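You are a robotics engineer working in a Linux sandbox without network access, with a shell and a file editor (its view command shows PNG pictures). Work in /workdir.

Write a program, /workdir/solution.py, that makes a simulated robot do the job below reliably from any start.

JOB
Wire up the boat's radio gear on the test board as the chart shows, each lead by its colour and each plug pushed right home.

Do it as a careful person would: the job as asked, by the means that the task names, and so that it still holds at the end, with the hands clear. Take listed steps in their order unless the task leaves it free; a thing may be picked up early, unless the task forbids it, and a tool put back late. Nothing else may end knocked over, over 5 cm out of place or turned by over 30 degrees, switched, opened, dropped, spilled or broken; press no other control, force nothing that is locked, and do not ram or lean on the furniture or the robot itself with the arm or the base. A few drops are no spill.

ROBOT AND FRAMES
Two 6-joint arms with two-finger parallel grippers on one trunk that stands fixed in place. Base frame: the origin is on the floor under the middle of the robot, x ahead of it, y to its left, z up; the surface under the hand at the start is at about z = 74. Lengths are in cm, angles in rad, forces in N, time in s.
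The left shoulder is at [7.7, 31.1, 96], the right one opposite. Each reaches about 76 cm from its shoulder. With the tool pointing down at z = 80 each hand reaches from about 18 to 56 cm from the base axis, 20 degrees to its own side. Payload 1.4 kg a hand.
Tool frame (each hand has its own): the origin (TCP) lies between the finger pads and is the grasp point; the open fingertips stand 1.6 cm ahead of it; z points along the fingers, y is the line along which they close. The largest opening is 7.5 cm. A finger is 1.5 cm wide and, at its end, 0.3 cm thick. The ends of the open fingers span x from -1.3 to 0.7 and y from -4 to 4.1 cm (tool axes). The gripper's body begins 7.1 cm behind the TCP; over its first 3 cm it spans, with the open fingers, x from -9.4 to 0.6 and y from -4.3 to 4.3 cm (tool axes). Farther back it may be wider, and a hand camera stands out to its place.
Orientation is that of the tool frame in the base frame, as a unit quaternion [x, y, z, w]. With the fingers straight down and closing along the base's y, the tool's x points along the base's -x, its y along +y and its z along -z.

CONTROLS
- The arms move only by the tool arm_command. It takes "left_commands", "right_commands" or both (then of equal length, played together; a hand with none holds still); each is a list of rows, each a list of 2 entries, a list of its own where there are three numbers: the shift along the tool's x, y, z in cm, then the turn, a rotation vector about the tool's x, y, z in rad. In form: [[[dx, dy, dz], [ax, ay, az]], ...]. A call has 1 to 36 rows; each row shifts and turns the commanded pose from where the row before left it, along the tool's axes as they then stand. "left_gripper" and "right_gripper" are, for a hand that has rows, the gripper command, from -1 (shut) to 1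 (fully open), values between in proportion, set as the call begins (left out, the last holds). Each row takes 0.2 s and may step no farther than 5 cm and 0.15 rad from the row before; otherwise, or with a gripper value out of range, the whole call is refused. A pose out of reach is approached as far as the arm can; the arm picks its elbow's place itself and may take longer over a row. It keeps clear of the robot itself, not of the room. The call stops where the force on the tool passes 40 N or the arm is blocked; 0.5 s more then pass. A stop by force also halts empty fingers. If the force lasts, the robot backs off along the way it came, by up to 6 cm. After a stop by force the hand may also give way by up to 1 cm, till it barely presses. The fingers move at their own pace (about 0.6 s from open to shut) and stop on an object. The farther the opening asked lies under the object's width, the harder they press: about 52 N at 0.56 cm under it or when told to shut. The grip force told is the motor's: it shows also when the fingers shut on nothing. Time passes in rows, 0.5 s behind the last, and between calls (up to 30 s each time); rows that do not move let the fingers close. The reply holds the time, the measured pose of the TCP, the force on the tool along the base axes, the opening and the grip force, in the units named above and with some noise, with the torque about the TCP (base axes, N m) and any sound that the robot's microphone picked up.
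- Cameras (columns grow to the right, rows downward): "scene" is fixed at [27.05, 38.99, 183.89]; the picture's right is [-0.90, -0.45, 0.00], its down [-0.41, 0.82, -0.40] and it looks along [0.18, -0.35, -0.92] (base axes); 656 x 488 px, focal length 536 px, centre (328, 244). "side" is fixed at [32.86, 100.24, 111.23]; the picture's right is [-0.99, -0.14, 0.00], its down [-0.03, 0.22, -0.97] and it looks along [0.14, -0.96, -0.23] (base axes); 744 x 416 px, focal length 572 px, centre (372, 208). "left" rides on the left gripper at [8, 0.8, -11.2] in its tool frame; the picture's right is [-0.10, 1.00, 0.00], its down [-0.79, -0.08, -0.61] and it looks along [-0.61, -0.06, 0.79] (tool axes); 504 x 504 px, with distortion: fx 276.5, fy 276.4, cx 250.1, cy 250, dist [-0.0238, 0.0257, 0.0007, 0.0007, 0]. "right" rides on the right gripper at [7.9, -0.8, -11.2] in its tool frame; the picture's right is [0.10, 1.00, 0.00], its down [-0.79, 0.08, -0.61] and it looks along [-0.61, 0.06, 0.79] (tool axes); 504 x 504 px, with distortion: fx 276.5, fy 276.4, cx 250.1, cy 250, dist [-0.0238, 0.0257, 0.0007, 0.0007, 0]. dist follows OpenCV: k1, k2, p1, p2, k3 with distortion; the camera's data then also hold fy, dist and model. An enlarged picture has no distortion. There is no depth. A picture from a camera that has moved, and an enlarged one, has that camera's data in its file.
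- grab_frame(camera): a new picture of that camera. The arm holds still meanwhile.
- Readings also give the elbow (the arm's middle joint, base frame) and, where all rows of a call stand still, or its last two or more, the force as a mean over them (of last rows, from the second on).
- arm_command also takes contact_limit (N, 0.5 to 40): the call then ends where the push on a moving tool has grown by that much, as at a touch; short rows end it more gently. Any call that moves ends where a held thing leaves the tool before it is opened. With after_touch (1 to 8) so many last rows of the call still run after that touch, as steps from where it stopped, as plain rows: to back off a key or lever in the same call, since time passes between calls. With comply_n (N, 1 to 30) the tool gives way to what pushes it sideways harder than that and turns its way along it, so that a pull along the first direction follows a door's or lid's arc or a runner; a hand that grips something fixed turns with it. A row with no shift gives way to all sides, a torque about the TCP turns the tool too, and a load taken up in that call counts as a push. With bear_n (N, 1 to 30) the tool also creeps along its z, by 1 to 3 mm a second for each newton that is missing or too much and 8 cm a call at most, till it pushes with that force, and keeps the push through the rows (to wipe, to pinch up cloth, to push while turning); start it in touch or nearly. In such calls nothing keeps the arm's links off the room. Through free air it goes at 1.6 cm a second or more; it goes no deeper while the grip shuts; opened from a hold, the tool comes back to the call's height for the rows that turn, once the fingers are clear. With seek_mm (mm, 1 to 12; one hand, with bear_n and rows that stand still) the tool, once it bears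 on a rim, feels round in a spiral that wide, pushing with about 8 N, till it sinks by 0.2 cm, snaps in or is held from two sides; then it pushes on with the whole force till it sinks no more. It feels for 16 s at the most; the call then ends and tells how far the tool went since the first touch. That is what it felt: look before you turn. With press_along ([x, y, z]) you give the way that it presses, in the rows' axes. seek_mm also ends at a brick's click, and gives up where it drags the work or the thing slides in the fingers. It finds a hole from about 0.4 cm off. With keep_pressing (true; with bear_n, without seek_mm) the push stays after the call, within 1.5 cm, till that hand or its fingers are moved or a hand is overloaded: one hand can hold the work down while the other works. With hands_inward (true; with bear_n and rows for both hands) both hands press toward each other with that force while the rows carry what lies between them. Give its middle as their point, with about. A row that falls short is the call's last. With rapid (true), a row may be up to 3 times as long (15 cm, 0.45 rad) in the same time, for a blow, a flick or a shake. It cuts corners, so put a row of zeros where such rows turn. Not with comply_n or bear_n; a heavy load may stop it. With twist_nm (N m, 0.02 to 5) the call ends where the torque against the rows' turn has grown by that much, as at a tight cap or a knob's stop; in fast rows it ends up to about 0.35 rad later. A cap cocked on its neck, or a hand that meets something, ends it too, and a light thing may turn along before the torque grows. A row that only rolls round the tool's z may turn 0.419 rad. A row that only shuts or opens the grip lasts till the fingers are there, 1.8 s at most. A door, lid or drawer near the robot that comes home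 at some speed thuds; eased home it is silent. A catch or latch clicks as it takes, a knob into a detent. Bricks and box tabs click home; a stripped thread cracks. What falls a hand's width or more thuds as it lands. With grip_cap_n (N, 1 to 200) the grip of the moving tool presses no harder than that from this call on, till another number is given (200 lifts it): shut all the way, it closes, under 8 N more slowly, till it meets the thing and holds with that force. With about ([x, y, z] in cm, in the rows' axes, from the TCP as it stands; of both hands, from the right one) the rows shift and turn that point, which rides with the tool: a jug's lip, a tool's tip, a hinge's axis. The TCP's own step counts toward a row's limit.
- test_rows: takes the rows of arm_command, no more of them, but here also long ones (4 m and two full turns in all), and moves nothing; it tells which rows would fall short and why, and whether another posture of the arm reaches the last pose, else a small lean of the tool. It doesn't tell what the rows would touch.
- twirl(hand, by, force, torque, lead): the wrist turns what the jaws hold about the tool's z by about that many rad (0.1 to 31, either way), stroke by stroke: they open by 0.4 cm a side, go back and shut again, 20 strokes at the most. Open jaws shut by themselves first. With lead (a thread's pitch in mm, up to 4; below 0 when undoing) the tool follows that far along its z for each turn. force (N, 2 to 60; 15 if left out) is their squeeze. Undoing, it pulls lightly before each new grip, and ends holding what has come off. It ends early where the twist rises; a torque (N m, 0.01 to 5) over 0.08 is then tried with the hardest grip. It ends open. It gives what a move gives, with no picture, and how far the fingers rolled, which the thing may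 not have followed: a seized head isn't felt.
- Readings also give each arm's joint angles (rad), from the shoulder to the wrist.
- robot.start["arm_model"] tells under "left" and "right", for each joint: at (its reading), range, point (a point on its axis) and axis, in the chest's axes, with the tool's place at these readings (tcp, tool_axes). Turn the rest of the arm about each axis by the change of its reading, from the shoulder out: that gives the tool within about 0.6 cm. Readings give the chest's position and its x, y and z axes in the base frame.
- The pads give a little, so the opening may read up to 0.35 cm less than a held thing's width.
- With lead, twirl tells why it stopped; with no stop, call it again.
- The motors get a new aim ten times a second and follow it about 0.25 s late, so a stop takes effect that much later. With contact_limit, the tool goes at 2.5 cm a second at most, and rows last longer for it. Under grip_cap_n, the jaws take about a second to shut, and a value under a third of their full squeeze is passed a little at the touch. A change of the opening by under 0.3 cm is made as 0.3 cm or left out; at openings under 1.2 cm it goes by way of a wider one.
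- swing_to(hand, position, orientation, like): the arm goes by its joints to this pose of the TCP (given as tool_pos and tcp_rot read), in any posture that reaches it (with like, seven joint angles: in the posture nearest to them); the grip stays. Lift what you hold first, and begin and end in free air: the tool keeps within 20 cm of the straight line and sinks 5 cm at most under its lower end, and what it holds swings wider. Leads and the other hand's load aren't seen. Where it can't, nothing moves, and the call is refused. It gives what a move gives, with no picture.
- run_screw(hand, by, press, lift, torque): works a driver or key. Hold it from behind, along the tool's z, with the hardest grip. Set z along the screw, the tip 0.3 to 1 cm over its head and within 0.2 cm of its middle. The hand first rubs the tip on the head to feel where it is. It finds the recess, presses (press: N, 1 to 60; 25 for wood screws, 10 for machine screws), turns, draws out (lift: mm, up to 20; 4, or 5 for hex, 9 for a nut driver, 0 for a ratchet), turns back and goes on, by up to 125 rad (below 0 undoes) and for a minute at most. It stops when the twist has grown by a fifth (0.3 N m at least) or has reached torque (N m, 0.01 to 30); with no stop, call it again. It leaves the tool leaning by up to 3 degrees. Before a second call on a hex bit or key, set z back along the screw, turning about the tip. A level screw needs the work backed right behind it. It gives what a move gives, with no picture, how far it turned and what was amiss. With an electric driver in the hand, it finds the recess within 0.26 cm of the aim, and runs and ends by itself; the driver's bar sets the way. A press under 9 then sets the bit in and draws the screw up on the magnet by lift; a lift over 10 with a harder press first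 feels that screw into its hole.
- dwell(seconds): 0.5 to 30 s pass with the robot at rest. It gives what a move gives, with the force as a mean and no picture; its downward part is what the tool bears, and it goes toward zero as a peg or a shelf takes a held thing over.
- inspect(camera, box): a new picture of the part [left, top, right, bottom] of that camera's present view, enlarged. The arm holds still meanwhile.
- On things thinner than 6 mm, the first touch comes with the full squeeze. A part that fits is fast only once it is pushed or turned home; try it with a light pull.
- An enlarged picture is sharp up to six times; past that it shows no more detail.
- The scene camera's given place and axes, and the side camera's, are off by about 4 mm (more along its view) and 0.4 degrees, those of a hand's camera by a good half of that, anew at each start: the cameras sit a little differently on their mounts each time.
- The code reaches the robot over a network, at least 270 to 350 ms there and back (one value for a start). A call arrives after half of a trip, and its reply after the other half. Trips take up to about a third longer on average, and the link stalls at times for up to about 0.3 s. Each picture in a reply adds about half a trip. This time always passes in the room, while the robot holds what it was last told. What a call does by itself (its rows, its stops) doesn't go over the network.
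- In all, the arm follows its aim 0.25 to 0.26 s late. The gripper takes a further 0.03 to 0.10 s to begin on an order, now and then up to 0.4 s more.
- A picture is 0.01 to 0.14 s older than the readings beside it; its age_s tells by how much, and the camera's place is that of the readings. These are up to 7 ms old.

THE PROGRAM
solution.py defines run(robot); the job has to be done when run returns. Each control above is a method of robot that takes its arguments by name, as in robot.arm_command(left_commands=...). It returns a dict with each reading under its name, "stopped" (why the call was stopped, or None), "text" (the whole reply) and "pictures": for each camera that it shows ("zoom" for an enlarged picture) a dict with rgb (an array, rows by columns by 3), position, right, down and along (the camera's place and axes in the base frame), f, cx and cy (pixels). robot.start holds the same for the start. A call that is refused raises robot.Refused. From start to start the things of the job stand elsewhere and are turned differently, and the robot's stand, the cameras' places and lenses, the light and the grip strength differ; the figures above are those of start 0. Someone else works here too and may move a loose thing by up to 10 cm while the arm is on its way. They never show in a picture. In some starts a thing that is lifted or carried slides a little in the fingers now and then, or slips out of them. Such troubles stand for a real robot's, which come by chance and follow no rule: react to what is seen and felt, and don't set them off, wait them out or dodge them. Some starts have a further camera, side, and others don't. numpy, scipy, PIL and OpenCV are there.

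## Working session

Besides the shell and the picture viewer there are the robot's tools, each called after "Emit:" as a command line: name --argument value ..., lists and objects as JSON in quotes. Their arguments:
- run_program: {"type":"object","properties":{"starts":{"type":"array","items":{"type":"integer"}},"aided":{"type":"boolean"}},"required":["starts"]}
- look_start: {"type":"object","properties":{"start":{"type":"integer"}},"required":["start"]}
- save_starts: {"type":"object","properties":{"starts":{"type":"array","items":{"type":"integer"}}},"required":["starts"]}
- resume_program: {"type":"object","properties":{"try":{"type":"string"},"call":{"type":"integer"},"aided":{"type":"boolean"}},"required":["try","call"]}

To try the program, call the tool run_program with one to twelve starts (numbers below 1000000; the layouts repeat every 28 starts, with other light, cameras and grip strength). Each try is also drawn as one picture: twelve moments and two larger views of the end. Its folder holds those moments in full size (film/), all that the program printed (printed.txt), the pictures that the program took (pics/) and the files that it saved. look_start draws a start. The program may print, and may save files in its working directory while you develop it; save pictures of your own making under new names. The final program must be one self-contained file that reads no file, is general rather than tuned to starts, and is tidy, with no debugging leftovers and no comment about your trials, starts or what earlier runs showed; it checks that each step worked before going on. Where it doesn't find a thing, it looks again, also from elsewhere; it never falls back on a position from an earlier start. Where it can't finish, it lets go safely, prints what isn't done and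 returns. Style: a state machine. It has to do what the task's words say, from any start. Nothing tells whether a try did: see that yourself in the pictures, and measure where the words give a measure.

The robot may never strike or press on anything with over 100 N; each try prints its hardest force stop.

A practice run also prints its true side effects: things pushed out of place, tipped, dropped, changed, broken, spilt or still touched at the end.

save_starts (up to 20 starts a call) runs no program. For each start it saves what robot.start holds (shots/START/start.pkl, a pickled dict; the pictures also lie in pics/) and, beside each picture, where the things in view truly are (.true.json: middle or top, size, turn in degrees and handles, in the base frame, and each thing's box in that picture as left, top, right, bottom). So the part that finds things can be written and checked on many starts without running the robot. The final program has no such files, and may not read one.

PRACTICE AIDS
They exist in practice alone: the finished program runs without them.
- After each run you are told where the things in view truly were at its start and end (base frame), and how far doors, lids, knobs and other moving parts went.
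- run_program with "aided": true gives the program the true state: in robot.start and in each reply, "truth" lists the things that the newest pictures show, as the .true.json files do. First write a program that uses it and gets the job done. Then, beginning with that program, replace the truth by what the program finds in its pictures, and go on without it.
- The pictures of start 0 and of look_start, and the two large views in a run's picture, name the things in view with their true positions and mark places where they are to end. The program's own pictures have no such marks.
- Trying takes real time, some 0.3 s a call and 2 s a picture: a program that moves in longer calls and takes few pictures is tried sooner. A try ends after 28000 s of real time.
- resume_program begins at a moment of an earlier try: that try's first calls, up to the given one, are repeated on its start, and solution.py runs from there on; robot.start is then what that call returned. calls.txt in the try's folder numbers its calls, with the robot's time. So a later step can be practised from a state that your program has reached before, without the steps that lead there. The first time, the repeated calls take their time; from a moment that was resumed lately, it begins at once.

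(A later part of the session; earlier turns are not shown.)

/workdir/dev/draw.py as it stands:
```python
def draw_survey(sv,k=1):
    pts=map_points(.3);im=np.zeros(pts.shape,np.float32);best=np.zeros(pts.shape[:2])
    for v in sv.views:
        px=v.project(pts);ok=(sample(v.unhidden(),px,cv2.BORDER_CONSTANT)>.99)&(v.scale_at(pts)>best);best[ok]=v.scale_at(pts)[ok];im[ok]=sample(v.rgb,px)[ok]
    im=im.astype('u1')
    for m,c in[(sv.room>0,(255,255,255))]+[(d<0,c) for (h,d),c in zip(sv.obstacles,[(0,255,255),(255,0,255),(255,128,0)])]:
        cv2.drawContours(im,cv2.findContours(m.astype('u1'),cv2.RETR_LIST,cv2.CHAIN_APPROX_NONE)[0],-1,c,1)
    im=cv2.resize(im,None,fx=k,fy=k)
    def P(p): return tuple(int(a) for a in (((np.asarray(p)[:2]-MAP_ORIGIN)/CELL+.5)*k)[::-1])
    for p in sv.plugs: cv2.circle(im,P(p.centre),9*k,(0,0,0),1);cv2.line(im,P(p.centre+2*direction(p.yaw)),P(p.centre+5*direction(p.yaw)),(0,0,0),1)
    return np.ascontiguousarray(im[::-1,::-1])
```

View /workdir/v/t.png

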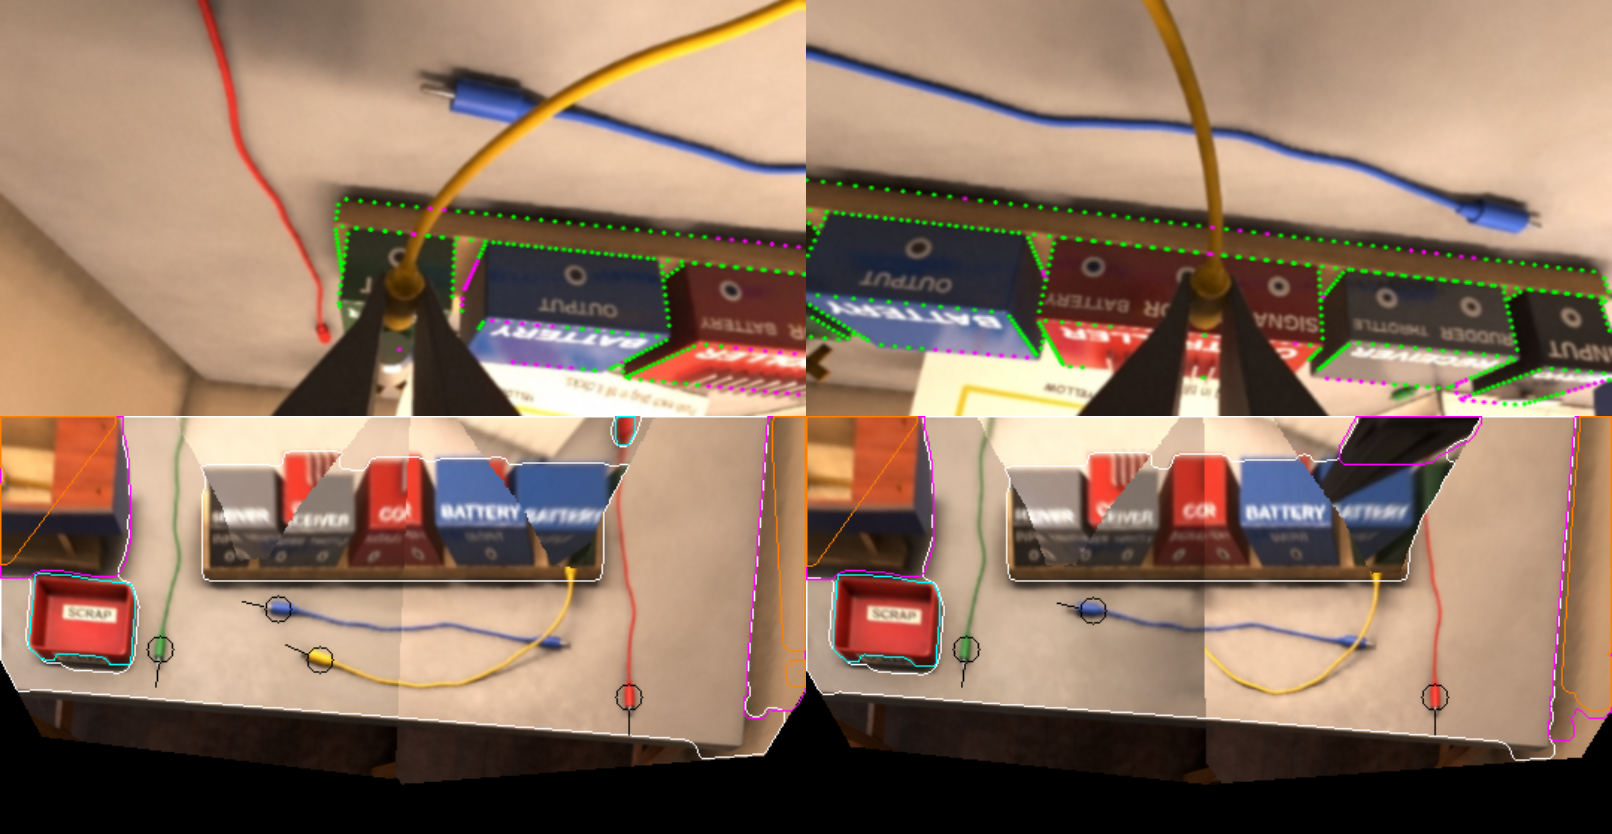

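```bash
cd /workdir && ls && cat build.sh && wc -l src/*.py dev/*.py
```

```text
__pycache__
build.sh
dev
pics
runs
shots
solution.py
src
start0
v
#!/bin/bash
# build.sh [final] | [RESUME_PKL]
cd /workdir
if [ "$1" = final ]; then cat src/*.py | grep -v '# dev$' > solution.py
else (cat src/*.py; echo "DEV_RESUME='$1'; DEV_FULL=${FULL:-False}"; cat dev/draw.py dev/wrap.py $EXTRA) > solution.py; fi
python -m py_compile solution.py
   183 src/a_geometry.py
   486 src/b_vision.py
   155 src/c_arms.py
   143 src/d_plan.py
   296 src/e_job.py
    26 dev/arm0.py
    53 dev/base.py
    12 dev/col1.py
    17 dev/data.py
    11 dev/draw.py
    18 dev/ik.py
    26 dev/ins1.py
    11 dev/ins2.py
    37 dev/ins3.py
    47 dev/ins4.py
    20 dev/ins5.py
    16 dev/kin.py
    22 dev/layouts.py
    47 dev/replay.py
    17 dev/t1.py
    27 dev/t2.py
    19 dev/t3.py
    17 dev/t4.py
     6 dev/t5.py
    20 dev/tile.py
    74 dev/vis0.py
    26 dev/vis1.py
    63 dev/vis2.py
    57 dev/wrap.py
     9 dev/x_capture.py
  1961 total
```

```bash
cd /workdir && cat src/a_geometry.py src/b_vision.py
```

```text
"""Wires the radio gear on the test board: finds the board and the leads with the hand
cameras, takes each plug, and pushes it home while the other hand holds the board down."""
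from dataclasses import dataclass
from itertools import product

import cv2
import numpy as np
from scipy import ndimage
from scipy.optimize import least_squares
from scipy.spatial.transform import Rotation

# ---------------------------------------------------------------------------- the things
# Board frame: origin on the table under the middle of the socket face, x into the board,
# y to the left, z up. Lengths are in cm, angles in rad, forces in N.
TABLE_HEIGHT = 74.0
BOARD_BOXES = np.array([              # least and greatest corner
    [0, -26.5, 0.3, 10.0, 26.5, 2.1],     # wooden base
    [0, 20.85, 2.1, 7.5, 25.7, 7.05],     # servo
    [0, 9.7, 2.1, 6.6, 19.4, 6.6],        # receiver
    [0, -6.6, 2.1, 7.5, 8.1, 7.0],        # controller
    [0, -18.05, 2.1, 7.0, -8.1, 6.8],     # battery
    [0, -25.75, 2.1, 7.5, -19.8, 6.5]])   # motor
BOARD_FITTINGS = np.array([
    [5.0, 21.0, 7.0, 7.5, 25.5, 8.3],     # servo horn
    [4.7, 10.5, 6.6, 6.3, 13.5, 12.5],    # aerial
    [4.0, -3.0, 7.0, 7.5, 4.5, 8.2],      # cooling fins
    [3.2, -24.2, 6.5, 10.0, -21.4, 9.4]])  # motor can
SOCKET_HEIGHT = 3.7
RING_RADIUS = 0.611
CHART = {                             # each lead's two sockets, by their y
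    'yellow': (0.75, -22.8),              # controller MOTOR, motor INPUT
    'blue': (12.0, 5.75),                 # receiver THROTTLE, controller SIGNAL
    'green': (23.25, 17.0),               # servo INPUT, receiver RUDDER
    'red': (-4.25, -13.1)}                # controller BATTERY, battery OUTPUT
PIN_LENGTH = {'yellow': 1.0, 'blue': 1.4, 'green': 1.4, 'red': 1.0}
CORD_LENGTH = {'yellow': 37.0, 'blue': 32.0, 'green': 32.0, 'red': 32.0}
BODY_LENGTH, BODY_RADIUS = 2.7, 0.6

# Colours as (log brightness, log red/green, log blue/green), relative to the table's.
LEAD_SHADES = {'yellow': (0.25, -1.1), 'blue': (-0.5, 0.8), 'green': (-0.7, -0.45),
               'red': (1.25, -0.03)}
BOARD_SHADES = np.array([             # each box's sides, each box's top, then the table
    [-0.92, 0.23, -0.37], [-1.3, 0.02, -0.02], [-1.0, 0, 0], [-1.1, 0.6, -0.05],
    [-1.14, -0.16, 0.33], [-1.27, -0.13, -0.15],
    [-0.6, 0.19, -0.29], [-0.6, 0, 0.03], [-0.27, -0.04, 0.07], [-0.66, 0.85, -0.09],
    [-0.54, -0.49, 0.59], [-0.8, -0.28, -0.25], [-0.25, 0, 0]])
SHADE_WEIGHTS = np.array([0.35, 1, 1])

# ---------------------------------------------------------------------------- the robot
SIDES = {'left': 1, 'right': -1}
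JOINT_MIN = np.array([-2.583, -1.536, 0.035, -1.536, 0.035, -2.059])
JOINT_MAX = np.array([3.019, 2.059, 3.054, 1.536, 3.107, 2.059])
JOINT_STIFFNESS = np.array([8000, 8000, 8000, 1000, 1000, 1000.0])      # N cm / rad
UPPER_ARM, FOREARM, FOREARM_BEND = 26.4, 25.224, np.arctan2(6, 24.5)
FULL_OPENING = 7.5
FINGER_HEEL = np.array([0.7, 0, 1.6])     # lowest corner of the fingers when they lean forward
FINGER_SECTIONS = [(1.6, -0.8, 0.3), (-1, -2.7, 0.95), (-3, -4.2, 1.8),      # z, front x,
                   (-5.3, -6.8, 2.6), (-7, -9.4, 2.6)]                       # thickness
SKEW_PIVOT = np.array([0, 0, -5.0])       # the readings' angular error turns about here

EX, EY, UP = np.eye(3)
rad = np.radians


# ---------------------------------------------------------------------------- geometry
def unit(v):
    return v / np.maximum(np.linalg.norm(v, axis=-1, keepdims=True), 1e-9)


def wrap(angle):
    return (angle + np.pi) % (2 * np.pi) - np.pi


def direction(yaw, rise=0.0):
    return np.array([np.cos(yaw) * np.cos(rise), np.sin(yaw) * np.cos(rise), np.sin(rise)])


def frame(origin=(0, 0, 0), axes=np.eye(3)):
    pose = np.eye(4)
    pose[:3, :3], pose[:3, 3] = axes, origin
    return pose


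def turned(rotation_vector):
    return frame(axes=cv2.Rodrigues(np.asarray(rotation_vector, float))[0])


def inverse(pose):
    return frame(-pose[:3, 3] @ pose[:3, :3], pose[:3, :3].T)


def apply(pose, points):
    return np.asarray(points, float) @ pose[:3, :3].T + pose[:3, 3]


def rotation_of(pose):
    return Rotation.from_matrix(pose[:3, :3]).as_rotvec()


def on_table(x, y, yaw):
    return frame([x, y, TABLE_HEIGHT]) @ turned(UP * yaw)


def hand_pose(point, yaw, pitch, roll=0.0, tool_point=(0, 0, 0)):
    """The fingers point down, lean forward by pitch and sideways by roll, head along yaw,
    and have tool_point at point."""
    return (frame(point) @ turned(UP * yaw) @ turned(EX * roll) @ turned(EY * (np.pi - pitch))
            @ frame(-np.asarray(tool_point, float)))


def between(start, end, share):
    """The pose part of the way along the straight line from start to end."""
    pose = start @ turned(share * rotation_of(inverse(start) @ end))
    pose[:3, 3] = (1 - share) * start[:3, 3] + share * end[:3, 3]
    return pose


def robust(errors):
    """Residuals for least squares in which outliers count little."""
    return np.sign(errors) * np.sqrt(np.log1p(errors ** 2))


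def best_fit(residuals, start, scale=1.0):
    """Least squares from a start, for unknowns that may be off by about `scale`."""
    start = np.asarray(start, float)
    step = least_squares(lambda step: residuals(start + step * scale), np.zeros(len(start))).x
    return start + step * scale


# ---------------------------------------------------------------------------- kinematics
def tool_pose(side, joints):
    sign = SIDES[side]
    out = direction(-sign * joints[0])
    across = np.cross(UP, out)

    def link(angle):
        return np.sin(angle) * out + np.cos(angle) * UP

    last = link(joints[1:4].sum())
    wrist = (np.array([6, 30 * sign, 96]) + 2 * out + UPPER_ARM * link(joints[1])
             + FOREARM * link(joints[1] + joints[2] - FOREARM_BEND) + 7.4 * last)
    z = np.sin(joints[4]) * last - sign * np.cos(joints[4]) * across
    level = np.cross(across, last)
    x = np.cos(joints[5]) * level - sign * np.sin(joints[5]) * np.cross(z, level)
    return frame(wrist + 4.4 * x + 16.63 * z, np.stack([x, np.cross(z, x), z], 1))


def joints_for(side, pose):
    """Joint angles for a tool pose; beyond the arm's length they fall outside their range."""
    sign = SIDES[side]
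    x, z = pose[:3, 0], pose[:3, 2]
    wrist = pose[:3, 3] - 4.4 * x - 16.63 * z - [6, 30 * sign, 96]
    bearing = np.arctan2(wrist[1], wrist[0])
    out = direction(bearing)
    across = np.array([-out[1], out[0], 0])
    last = unit(z - (z @ across) * across)
    ahead, high = (wrist - 7.4 * last) @ out - 2, (wrist - 7.4 * last)[2]
    cosine = (ahead ** 2 + high ** 2 - UPPER_ARM ** 2 - FOREARM ** 2) / (2 * UPPER_ARM * FOREARM)
    bend = np.arccos(np.clip(cosine, -1, 1))
    shoulder = np.arctan2(ahead, high) - np.arctan2(FOREARM * np.sin(bend),
                                                    UPPER_ARM + FOREARM * np.cos(bend))
    elbow = bend + FOREARM_BEND
    tilt = np.arctan2(last @ out, last[2]) % (2 * np.pi) - shoulder - elbow
    level = last[2] * out - (last @ out) * UP
    roll = np.arctan2(np.linalg.det([level, x, z]), level @ x)
    return np.array([-sign * bearing, shoulder, elbow, tilt,
                     np.arccos(np.clip(-sign * (z @ across), -1, 1)), -sign * roll])


def joint_margin(joints):
    """How far the joints are from their limits and the elbow from being straight."""
    return min((joints - JOINT_MIN).min(), (JOINT_MAX - joints).min(),
               (joints[2] - FOREARM_BEND - 0.2) / 2)


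def deflection(side, joints, tool_point, force):
    """How far the soft joints have to be aimed beyond their place to exert a force."""
    place = apply(tool_pose(side, joints), tool_point)
    torques = [(apply(tool_pose(side, joints + 1e-5 * axis), tool_point) - place) @ force / 1e-5
               for axis in np.eye(6)]
    return np.array(torques) / JOINT_STIFFNESS


# ---------------------------------------------------------------------------- pictures
def sample(image, pixels, border=cv2.BORDER_REPLICATE):
    """The image at rows of (column, row) positions."""
    pixels = pixels.astype(np.float32)
    return cv2.remap(image, pixels[..., 0], pixels[..., 1], cv2.INTER_LINEAR, borderMode=border)


def raw_shades(rgb):
    levels = np.log(cv2.GaussianBlur(rgb.astype(np.float32), (0, 0), 0.6) + 6)
    red, green, blue = np.moveaxis(levels, -1, 0)
    return np.stack([levels.mean(-1), red - green, blue - green], -1)


def table_shade(rgb):
    """The commonest bright colour in the part of the picture that the hand leaves free."""
    shades = raw_shades(rgb)[:len(rgb) * 2 // 5:2, ::2].reshape(-1, 3)
    shades = shades[shades[:, 0] > np.percentile(shades[:, 0], 85) - 0.5]
    shade = np.median(shades, 0)
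    for spread in (0.15, 0.08, 0.05):
        shade = np.median(shades[np.linalg.norm((shades - shade)[:, 1:], axis=1) < spread], 0)
    return shade


class View:
    """A hand camera's picture, without distortion and colour cast. `tool` places the hand,
    and so the camera, in the frame that the view is asked about."""

    def __init__(self, picture, mount, tool, opening, white):
        rgb, self.focal = picture['rgb'], picture['f']
        self.centre = np.array([picture['cx'], picture['cy']]) - 0.5
        if np.any(picture.get('dist')):
            lens = np.array([[self.focal, 0, self.centre[0]],
                             [0, picture.get('fy', self.focal), self.centre[1]], [0, 0, 1]])
            plain = lens.copy()
            plain[1, 1] = self.focal
            maps = cv2.initUndistortRectifyMap(lens, np.array(picture['dist']), None, plain,
                                               rgb.shape[1::-1], cv2.CV_32FC1)
            rgb = cv2.remap(rgb, *maps, cv2.INTER_LINEAR, borderMode=cv2.BORDER_REPLICATE)
        self.rgb = cv2.GaussianBlur(rgb.astype(np.float32), (0, 0), 0.7)
        self.shades = raw_shades(rgb) - white.astype(np.float32)
        upper = self.shades[:len(rgb) * 2 // 5]
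        plain = upper[np.linalg.norm(upper[..., 1:], axis=-1) < 0.1, 0]
        self.shades[..., 0] -= (np.percentile(plain, 65) if len(plain) > upper[..., 0].size / 5
                                else np.percentile(self.shades[..., 0], 90))
        self.mount, self.tool, self.opening = mount, tool, opening

    @property
    def eye(self):
        return apply(self.tool, self.mount[:3, 3])

    def project(self, points):
        camera = self.tool @ self.mount
        local = (points - camera[:3, 3]) @ camera[:3, :3]
        return self.centre + self.focal * local[..., :2] / np.maximum(local[..., 2:], 0.1)

    def rays(self, pixels):
        flat = (pixels - self.centre) / self.focal
        ahead = np.ones(flat.shape[:-1] + (1,))
        return np.concatenate([flat, ahead], -1) @ (self.tool @ self.mount)[:3, :3].T

    def scale_at(self, points):
        """Pixels per cm."""
        return self.focal / np.linalg.norm(points - self.eye, axis=-1)

    def unhidden(self):
        """1 where the hand does not hide the room."""
        mask = np.ones(self.shades.shape[:2], np.float32)
        parts = [[[x, y, z] for x in (-9.4, 0.8) for y in (-6.5, 6.5) for z in (-6.8, -16)]]
        for sign, pair in product((1, -1), zip(FINGER_SECTIONS, FINGER_SECTIONS[1:])):
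            parts.append([[x, sign * (self.opening / 2 + y), z + 0.35] for z, front, thick in pair
                          for x in (front, 0.8) for y in (-0.25, thick + 0.25)])
        for corners in parts:
            outline = np.clip(self.project(apply(self.tool, corners)), -4000, 4000)
            cv2.fillConvexPoly(mask, cv2.convexHull(outline.astype(np.int32)), 0)
        return mask

    def lead_mask(self, colour):
        """From 0 to 1, how much each pixel has a lead's colour."""
        own = np.array(LEAD_SHADES[colour], np.float32)
        along = self.shades[..., 1:] @ own / (own @ own)
        aside = abs(self.shades[..., 1:] @ np.array([-own[1], own[0]])) / (own @ own)
        return np.clip(2.2 * (along - aside) - 0.35, 0, 1)


# ---------------------------------------------------------------------------- the board
def cast(origin, rays):
    """For each ray: the row of BOARD_SHADES that it meets, and after how many ray lengths."""
    slope = 1 / np.where(abs(rays) < 1e-9, 1e-9, rays)[..., None, :]
    low, high = (BOARD_BOXES[:, :3] - origin) * slope, (BOARD_BOXES[:, 3:] - origin) * slope
    entries = np.minimum(low, high)
    near, far = entries.max(-1), np.maximum(low, high).min(-1)
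    lengths = np.where((near < far) & (near > 0), near, np.inf)
    box, length = lengths.argmin(-1), lengths.min(-1)
    top = np.take_along_axis(entries.argmax(-1), box[..., None], -1)[..., 0] == 2
    return np.where(np.isfinite(length), box + len(BOARD_BOXES) * top, -1), length


def board_edges():
    """Points along the edges of the board's boxes, and the edges' directions."""
    points, tangents = [], []
    for box, axis in product(BOARD_BOXES, range(3)):
        first, second = [other for other in range(3) if other != axis]
        run = np.arange(box[axis] + 0.4, box[axis + 3] - 0.3, 0.8 if axis == 1 else 0.45)
        for a, b in product(box[first::3], box[second::3]):
            edge = np.empty((len(run), 3))
            edge[:, axis], edge[:, first], edge[:, second] = run, a, b
            points.append(edge)
            tangents.append(np.tile(np.eye(3)[axis], (len(run), 1)))
    return np.vstack(points), np.vstack(tangents)


EDGE_POINTS, EDGE_TANGENTS = board_edges()


def search_board(view, span, swing):
    """Shifts and turns the view over the table to where the modules' colours fit best."""
    patches = {-1: [[-2.5, y, 0] for y in range(-26, 27, 2)],
               0: [[0, y, 1.2] for y in range(-26, 27)]}
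    for index, box in enumerate(BOARD_BOXES[1:], 1):
        across = np.arange(box[1] + 0.5, box[4])
        patches[index] = [[0, y, z] for y in across for z in (2.7, box[5] - 0.5)]
        patches[index + len(BOARD_BOXES)] = [[x, y, box[5]] for y in across for x in (0.5, 3.8, 6)]
    small, free = view.shades[::2, ::2], view.unhidden()[::2, ::2]
    likeness = {row: free * (np.exp(-(((small - BOARD_SHADES[row]) * SHADE_WEIGHTS) ** 2).sum(-1)
                                    / 0.06) - 0.25) for row in patches}
    shifts = np.array([[x, y, 0] for x in np.arange(-span, span + 0.1, 0.6)
                       for y in np.arange(-span, span + 0.1, 0.6)])
    best, board = -np.inf, np.eye(4)
    for yaw in np.arange(-swing, swing + 0.01, 0.035):
        scores = sum(sample(cv2.GaussianBlur(likeness[row].astype(np.float32), (0, 0), 1),
                            view.project(shifts[:, None] + apply(turned(UP * yaw), points)) / 2,
                            cv2.BORDER_CONSTANT).sum(1) for row, points in patches.items())
        if scores.max() > best:
            best, board = scores.max(), frame(shifts[scores.argmax()]) @ turned(UP * yaw)
    view.tool = inverse(board) @ view.tool


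def locate_steps(profiles, half):
    """In each row of values: where they fall most between neighbouring windows, counted
< truncated lines 323-367 >
... - pixels) * normals).sum(1)

    def residuals(state):
        place(state)
        return np.r_[0.6 * robust(errors() / tolerance)[found], state / spread]

    turn = rotation_of(view.tool @ inverse(expected))
    state = np.r_[turn[2], turn[:2], apply(view.tool, SKEW_PIVOT) - pivot]
    for reach in (1.3, 0.9, 0.6, 0.4, 0.25):
        points, pixels, normals, found = match_board_edges(view, free, reach)
        if found.sum() < 30:
            return 0.0
        tolerance = np.maximum(0.8, reach * view.scale_at(points) / 4)
        state = best_fit(residuals, state, spread.clip(0, 1))
        place(state)
    return (found & (abs(errors()) < np.maximum(1.2, 0.1 * view.scale_at(points)))).mean()


# ---------------------------------------------------------------------------- the table
CELL = 0.2
MAP_ORIGIN = np.array([-34.0, -54.0])
MAP_POINTS = np.moveaxis(np.mgrid[:280, :540], 0, -1) * CELL + MAP_ORIGIN


def look_up(chart, points):
    """A map of the table at the points' x and y."""
    cells = np.round((np.asarray(points)[..., :2] - MAP_ORIGIN) / CELL).astype(int)
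    return chart[cells[..., 0].clip(0, len(chart) - 1), cells[..., 1].clip(0, chart.shape[1] - 1)]


@dataclass
class Plug:
    colour: str
    centre: np.ndarray        # of its body
    yaw: float                # where its pin points
    score: float = 0.0


def plug_template():
    """Points about a lying plug's centre with weights: for its body and cord, against
    anything of its colour beside and before them."""
    groups = [(1.0, product(np.linspace(-1.1, 1.1, 7), (-0.4, 0, 0.4))),
              (0.3, product((-1.9, -2.3, -2.7, -3.1), (0,))),
              (-0.6, product((-1, 0, 1), (-1.25, -1, 1, 1.25))),
              (-0.5, product((2.3, 2.7, 3.1), (-0.3, 0, 0.3))),
              (-0.3, product((-2.4, -2.9), (-0.8, 0.8)))]
    points, weights = [], []
    for weight, group in groups:
        group = [[x, y, 0] for x, y in group]
        points += group
        weights += [weight / len(group)] * len(group)
    return np.array(points), np.array(weights)


TEMPLATE_POINTS, TEMPLATE_WEIGHTS = plug_template()


def find_plugs(view, colour, places):
    """The plugs of a colour that lie at any of these places, the likeliest first."""
    mask = view.lead_mask(colour) * view.unhidden()

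    def mask_at(points):
        return sample(mask, view.project(points), cv2.BORDER_CONSTANT)

    disc = np.array([0.4 * direction(yaw) for yaw in np.arange(6) * np.pi / 3] + [np.zeros(3)])
    places = places[np.concatenate([mask_at(part[None])[0] for part in
                                    np.array_split(places, len(places) // 30000 + 1)]) > 0.3]
    if len(places):
        places = places[mask_at(places[:30000, None] + disc).mean(1) > 0.6]
    if not len(places):
        return []
    yaws = rad(np.arange(-180, 180, 6))
    scores = np.array([mask_at(places[:, None] + apply(turned(UP * yaw), TEMPLATE_POINTS))
                       @ TEMPLATE_WEIGHTS for yaw in yaws])
    plugs = []
    while scores.max() > 0.95:
        turn, at = np.unravel_index(scores.argmax(), scores.shape)
        plugs.append(Plug(colour, places[at], yaws[turn], scores.max()))
        scores[:, np.linalg.norm(places - places[at], axis=1) < 2.8] = 0
    return plugs


def map_points(height):
    return np.dstack([MAP_POINTS, np.full(MAP_POINTS.shape[:2], height)])


def distance_to(region):
    """Signed distance of each cell of the map from a region."""
    if not region.any():
        return np.full(region.shape, 99.0)
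    outside, inside = (cv2.distanceTransform(part.astype(np.uint8), cv2.DIST_L2, 5)
                       for part in (~region, region))
    return (outside - inside) * CELL


def without_thin_parts(region, radius):
    return distance_to(distance_to(region) < -radius) < radius


class Survey:
    """What lies on the table, in the board's frame, from views fitted to the board."""

    def __init__(self, views, seated):
        self.views, self.seated = views, seated
        points = map_points(0.3)
        sharpness = np.zeros(points.shape[:2])
        shades = np.zeros(points.shape, np.float32)
        self.cords = {colour: np.zeros(points.shape[:2], bool) for colour in CHART}
        for view in views:
            pixels = view.project(points)
            shown = sample(view.unhidden(), pixels, cv2.BORDER_CONSTANT) > 0.99
            shown &= cast(view.eye, points - view.eye)[1] > 1
            better = shown & (view.scale_at(points) > sharpness)
            sharpness[better] = view.scale_at(points)[better]
            shades[better] = sample(view.shades, pixels)[better]
            for colour, cord in self.cords.items():
                cord[better] = (sample(view.lead_mask(colour), pixels) > 0.3)[better]
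        self.seen = sharpness > 0
        self.chart_obstacles(cv2.GaussianBlur(shades, (0, 0), 1))
        for cord in self.cords.values():
            cord &= self.room > 0
        self.clutter = distance_to(np.any(list(self.cords.values()), 0))
        self.plugs = [plug for colour in CHART for plug in self.loose_plugs(colour)]

    def chart_obstacles(self, shades):
        """Finds the free table, and the distance from low things, tall things and walls."""
        plain = (np.linalg.norm(shades[..., 1:], axis=-1) < 0.14) & (shades[..., 0] > -0.7)
        bulky = without_thin_parts(self.seen & ~plain, 1.3)
        parts, _ = ndimage.label(without_thin_parts(self.seen & ~bulky, 1.2))
        table = parts == np.bincount(parts[parts > 0], minlength=2).argmax()
        self.room = -distance_to(table)
        columns = np.flatnonzero(table.any(0))
        x, y = MAP_POINTS[table.argmax(0)[columns], columns].T
        slope, offset = best_fit(lambda line: robust(np.polyval(line, y) - x), [0, np.median(x)])
        bulky &= MAP_POINTS[..., 0] > slope * MAP_POINTS[..., 1] + offset + 1
        outline = np.zeros(table.shape, np.uint8)
        cv2.fillConvexPoly(outline, cv2.convexHull(cv2.findNonZero(table.astype(np.uint8))), 1)
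        low = ndimage.binary_fill_holes(without_thin_parts(
            bulky & (shades[..., 1] > 0.3) & (shades[..., 2] > -0.3 * shades[..., 1]), 0.6))
        tall = without_thin_parts(bulky & (distance_to(low) > 1), 1)
        self.obstacles = [(3.0, distance_to(low) - 0.3), (10.5, distance_to(tall) - 0.7),
                          (50.0, distance_to(without_thin_parts(tall & (outline == 0), 2)))]

    def loose_plugs(self, colour):
        """The plugs of a lead that lie on the table, each from the view that shows it best."""
        places = map_points(BODY_RADIUS)[(self.room > -0.8) & (self.obstacles[0][1] > 0)]
        found = []
        for view in self.views:
            taken = [view.project(np.array([-2, y, SOCKET_HEIGHT])) for y in self.seated]
            for plug in find_plugs(view, colour, places):
                scale, pixel = view.scale_at(plug.centre), view.project(plug.centre)
                if (cast(view.eye, plug.centre - view.eye)[1] > 1
                        and all(np.linalg.norm(pixel - other) > 1.8 * scale for other in taken)):
                    found.append((plug.score + 0.2 * np.log(scale), plug))
        plugs = []
        for _, plug in sorted(found, key=lambda entry: -entry[0]):
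            if all(np.linalg.norm(plug.centre - other.centre) > 2.8 for other in plugs):
                plugs.append(plug)
        return plugs[:sum(y not in self.seated for y in CHART[colour])]

    def clearance(self, centres, radii):
        """The least room between these spheres and anything that stands on the table."""
        boxes = np.vstack([BOARD_BOXES, BOARD_FITTINGS]
                          + [[-4, y - 0.6, 0, 0, y + 0.6, 4.3] for y in self.seated])
        beyond = np.maximum(boxes[:, :3] - centres[:, None], centres[:, None] - boxes[:, 3:])
        room = (np.linalg.norm(beyond.clip(0), axis=-1) + beyond.max(-1).clip(None, 0)).min(1)
        for height, distance in self.obstacles:
            room = np.minimum(room, np.maximum(look_up(distance, centres), centres[:, 2] - height))
        return (room - radii).min()


# ---------------------------------------------------------------------------- close-ups
def find_edges(view, values, pixels, normals, reach):
    """Where `values` falls along the normals, within `reach` pixels, and whether it does."""
    steps = np.arange(-reach - 4, reach + 4.1, 0.5)
    lines = pixels[:, None] + steps[:, None] * normals[:, None]
    offsets, falls = locate_steps(sample(values, lines), 6)
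    near = np.round(offsets[:, None] + len(steps) // 2 + np.arange(-5, 6)).astype(int)
    slopes = np.linalg.norm(np.gradient(sample(view.rgb, lines), axis=1), axis=2)
    slopes = np.take_along_axis(slopes, near, 1)
    weights = np.clip(slopes - 0.5 * slopes.max(1, keepdims=True), 1e-9, None)
    edges = pixels + ((weights * steps[near]).sum(1) / weights.sum(1))[:, None] * normals
    inside = ((edges > 3) & (edges < np.array(values.shape[::-1]) - 4)).all(1)
    return edges, inside & (falls > 0.15)


def plug_frame(state):
    """From the body's centre, yaw and rise; x runs toward the pin."""
    return frame(state[:3]) @ turned(UP * state[3]) @ turned(-EY * state[4])


def plug_outline(view, state):
    """Points of a plug's outline as the view sees it, their pixels and outward normals."""
    pose = plug_frame(state)
    eye = apply(inverse(pose), view.eye)
    away, facing = np.hypot(*eye[1:]), np.arctan2(eye[2], eye[1])

    def around(x, radius, angle):
        x, radius, angle = np.broadcast_arrays(x, radius, facing + angle)
        return np.stack([x, radius * np.cos(angle), radius * np.sin(angle)], -1)

    curves, half = [], BODY_LENGTH / 2
    for x, radius in ((np.linspace(half - 0.1, 0.15 - half, 14), np.full(14, BODY_RADIUS)),
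                      (np.linspace(-half - 0.15, -half - 0.8, 4), np.linspace(0.397, 0.295, 4))):
        taper = (radius[-1] - radius[0]) / (x[-1] - x[0])
        limb = np.arccos(np.clip((radius[0] + taper * (eye[0] - x[0])) / away, -1, 1))
        curves += [(around(x, radius, angle), around(x, radius + 0.02, angle))
                   for angle in (limb, -limb)]
    limb = np.arccos(min(1, BODY_RADIUS / away))
    for x, radius in ((half, BODY_RADIUS), (0.05 - half, BODY_RADIUS - 0.015)):
        arc = (limb, 2 * np.pi - limb) if (eye[0] - x) * x > 0 else (-limb, limb)
        angles = np.linspace(*arc, 22)[1:-1]
        curves.append((around(x, radius, angles), around(x * 1.02, radius, angles)))
    outline = []
    for points, beyond in curves:
        pixels = view.project(apply(pose, points))
        normals = unit(np.gradient(pixels, axis=0))[:, ::-1] * [1, -1]
        outward = ((view.project(apply(pose, beyond)) - pixels) * normals).sum(1)
        outline.append((points, pixels, normals * np.sign(outward)[:, None]))
    return [np.vstack(part) for part in zip(*outline)]


def fit_plug(view, colour, guess, spread, start=None, held=False):
    """A plug's state (see plug_frame) from its outline, and the share of it that fits."""
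    own = np.array(LEAD_SHADES[colour], np.float32)
    values = (np.clip(view.shades[..., 1:] @ own / (own @ own), 0.05, 1.3)
              * np.clip(view.shades[..., 0] + 2.3, 0, 1))
    state = np.array(guess if start is None else start, float)
    scale = view.scale_at(state[:3])

    def errors(state):
        return ((view.project(apply(plug_frame(state), points)) - edges) * normals).sum(1)

    def residuals(state):
        return np.r_[robust(errors(state) / tolerance)[found] * tolerance / (0.04 * scale),
                     (state - guess) / spread]

    for reach in (0.3, 0.2, 0.12, 0.07, 0.04):
        points, pixels, normals = plug_outline(view, state)
        edges, found = find_edges(view, values, pixels, normals, max(3, round(reach * scale)))
        visible = (abs(points[:, 1]) < 0.45) | (points[:, 0] < -1.15) | (not held)
        found &= visible
        tolerance = max(1.2, reach * scale / 3)
        state = best_fit(residuals, state, spread)
    return state, (found & (abs(errors(state)) < max(1.2, 0.035 * scale))).sum() / visible.sum()


def search_ring(view, guess, span):
    """Where, within `span` of the guess, the board's face looks most like a socket's ring."""
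    offsets = np.arange(-span - 0.85, span + 0.86, 0.05)
    grid = np.stack(np.broadcast_arrays(0, offsets, offsets[:, None]), -1)
    face = sample(np.log(view.rgb.min(-1) + 8), view.project(guess + grid))
    radii = np.hypot(*np.mgrid[-17:18, -17:18]) * 0.05
    scores = cv2.matchTemplate(face, ((radii > 0.3) & (radii < RING_RADIUS)).astype(np.float32),
                               cv2.TM_CCOEFF_NORMED)
    row, column = np.unravel_index(scores.argmax(), scores.shape)
    return guess + grid[row + 17, column + 17]


def fit_ring(view, guess):
    """The centre of the pale ring round a socket, and the share of its rim that fits."""
    angles = np.linspace(0, 2 * np.pi, 72, endpoint=False)
    rim = RING_RADIUS * np.stack([0 * angles, np.cos(angles), np.sin(angles)], 1)
    values, scale = np.log(view.rgb.min(-1) + 8), view.scale_at(guess)
    centre = np.array(guess, float)

    def errors(centre):
        return ((view.project(centre + rim) - edges) * normals).sum(1)

    def residuals(centre):
        return np.r_[robust(errors(centre) / tolerance)[found] * tolerance / (0.03 * scale),
                     (centre - guess) / [0.12, 0.4, 0.4]]

    for reach in (0.25, 0.15, 0.1, 0.06, 0.04):
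        pixels = view.project(centre + rim)
        normals = unit(pixels - view.project(centre))
        edges, found = find_edges(view, values, pixels, normals, max(3, round(reach * scale)))
        tolerance = max(0.7, reach * scale / 4)
        centre = best_fit(residuals, centre, 0.3)
    return centre, (found & (abs(errors(centre)) < max(1, 0.02 * scale))).mean()


def camera_shift(view):
    """How far the camera sits from its given place on the hand, told by where the open
    fingers' ends show against the table; None if they do not show clearly."""
    offsets = np.arange(-0.9, 0.9, 0.02)
    grid = np.stack(np.broadcast_arrays(0, offsets, offsets[:, None]), -1)
    heels = FINGER_HEEL + np.outer([1, -1], EY) * (view.opening / 2 + 0.15)
    shown = []
    for heel in heels:
        level = sample(view.shades[..., 0], view.project(apply(view.tool, heel + grid)))
        dark, light = np.percentile(level, [4, 75])
        parts, _ = ndimage.label(level < (dark + light) / 2)
        finger = parts == np.bincount(parts[0][parts[0] > 0], minlength=2).argmax()
        end = np.count_nonzero(finger.sum(1) > 4)
        if light - dark < 0.8 or not 12 < end < len(offsets) - 5 or finger[end - 8].sum() > 30:
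            return None
        shown.append(heel + [0, offsets[finger[end - 8]].mean(), offsets[end]])
    pixels = view.project(apply(view.tool, shown))
    return best_fit(lambda shift: np.r_[
        (view.project(apply(view.tool, heels - shift)) - pixels).ravel(), shift / 0.3], np.zeros(3))
```

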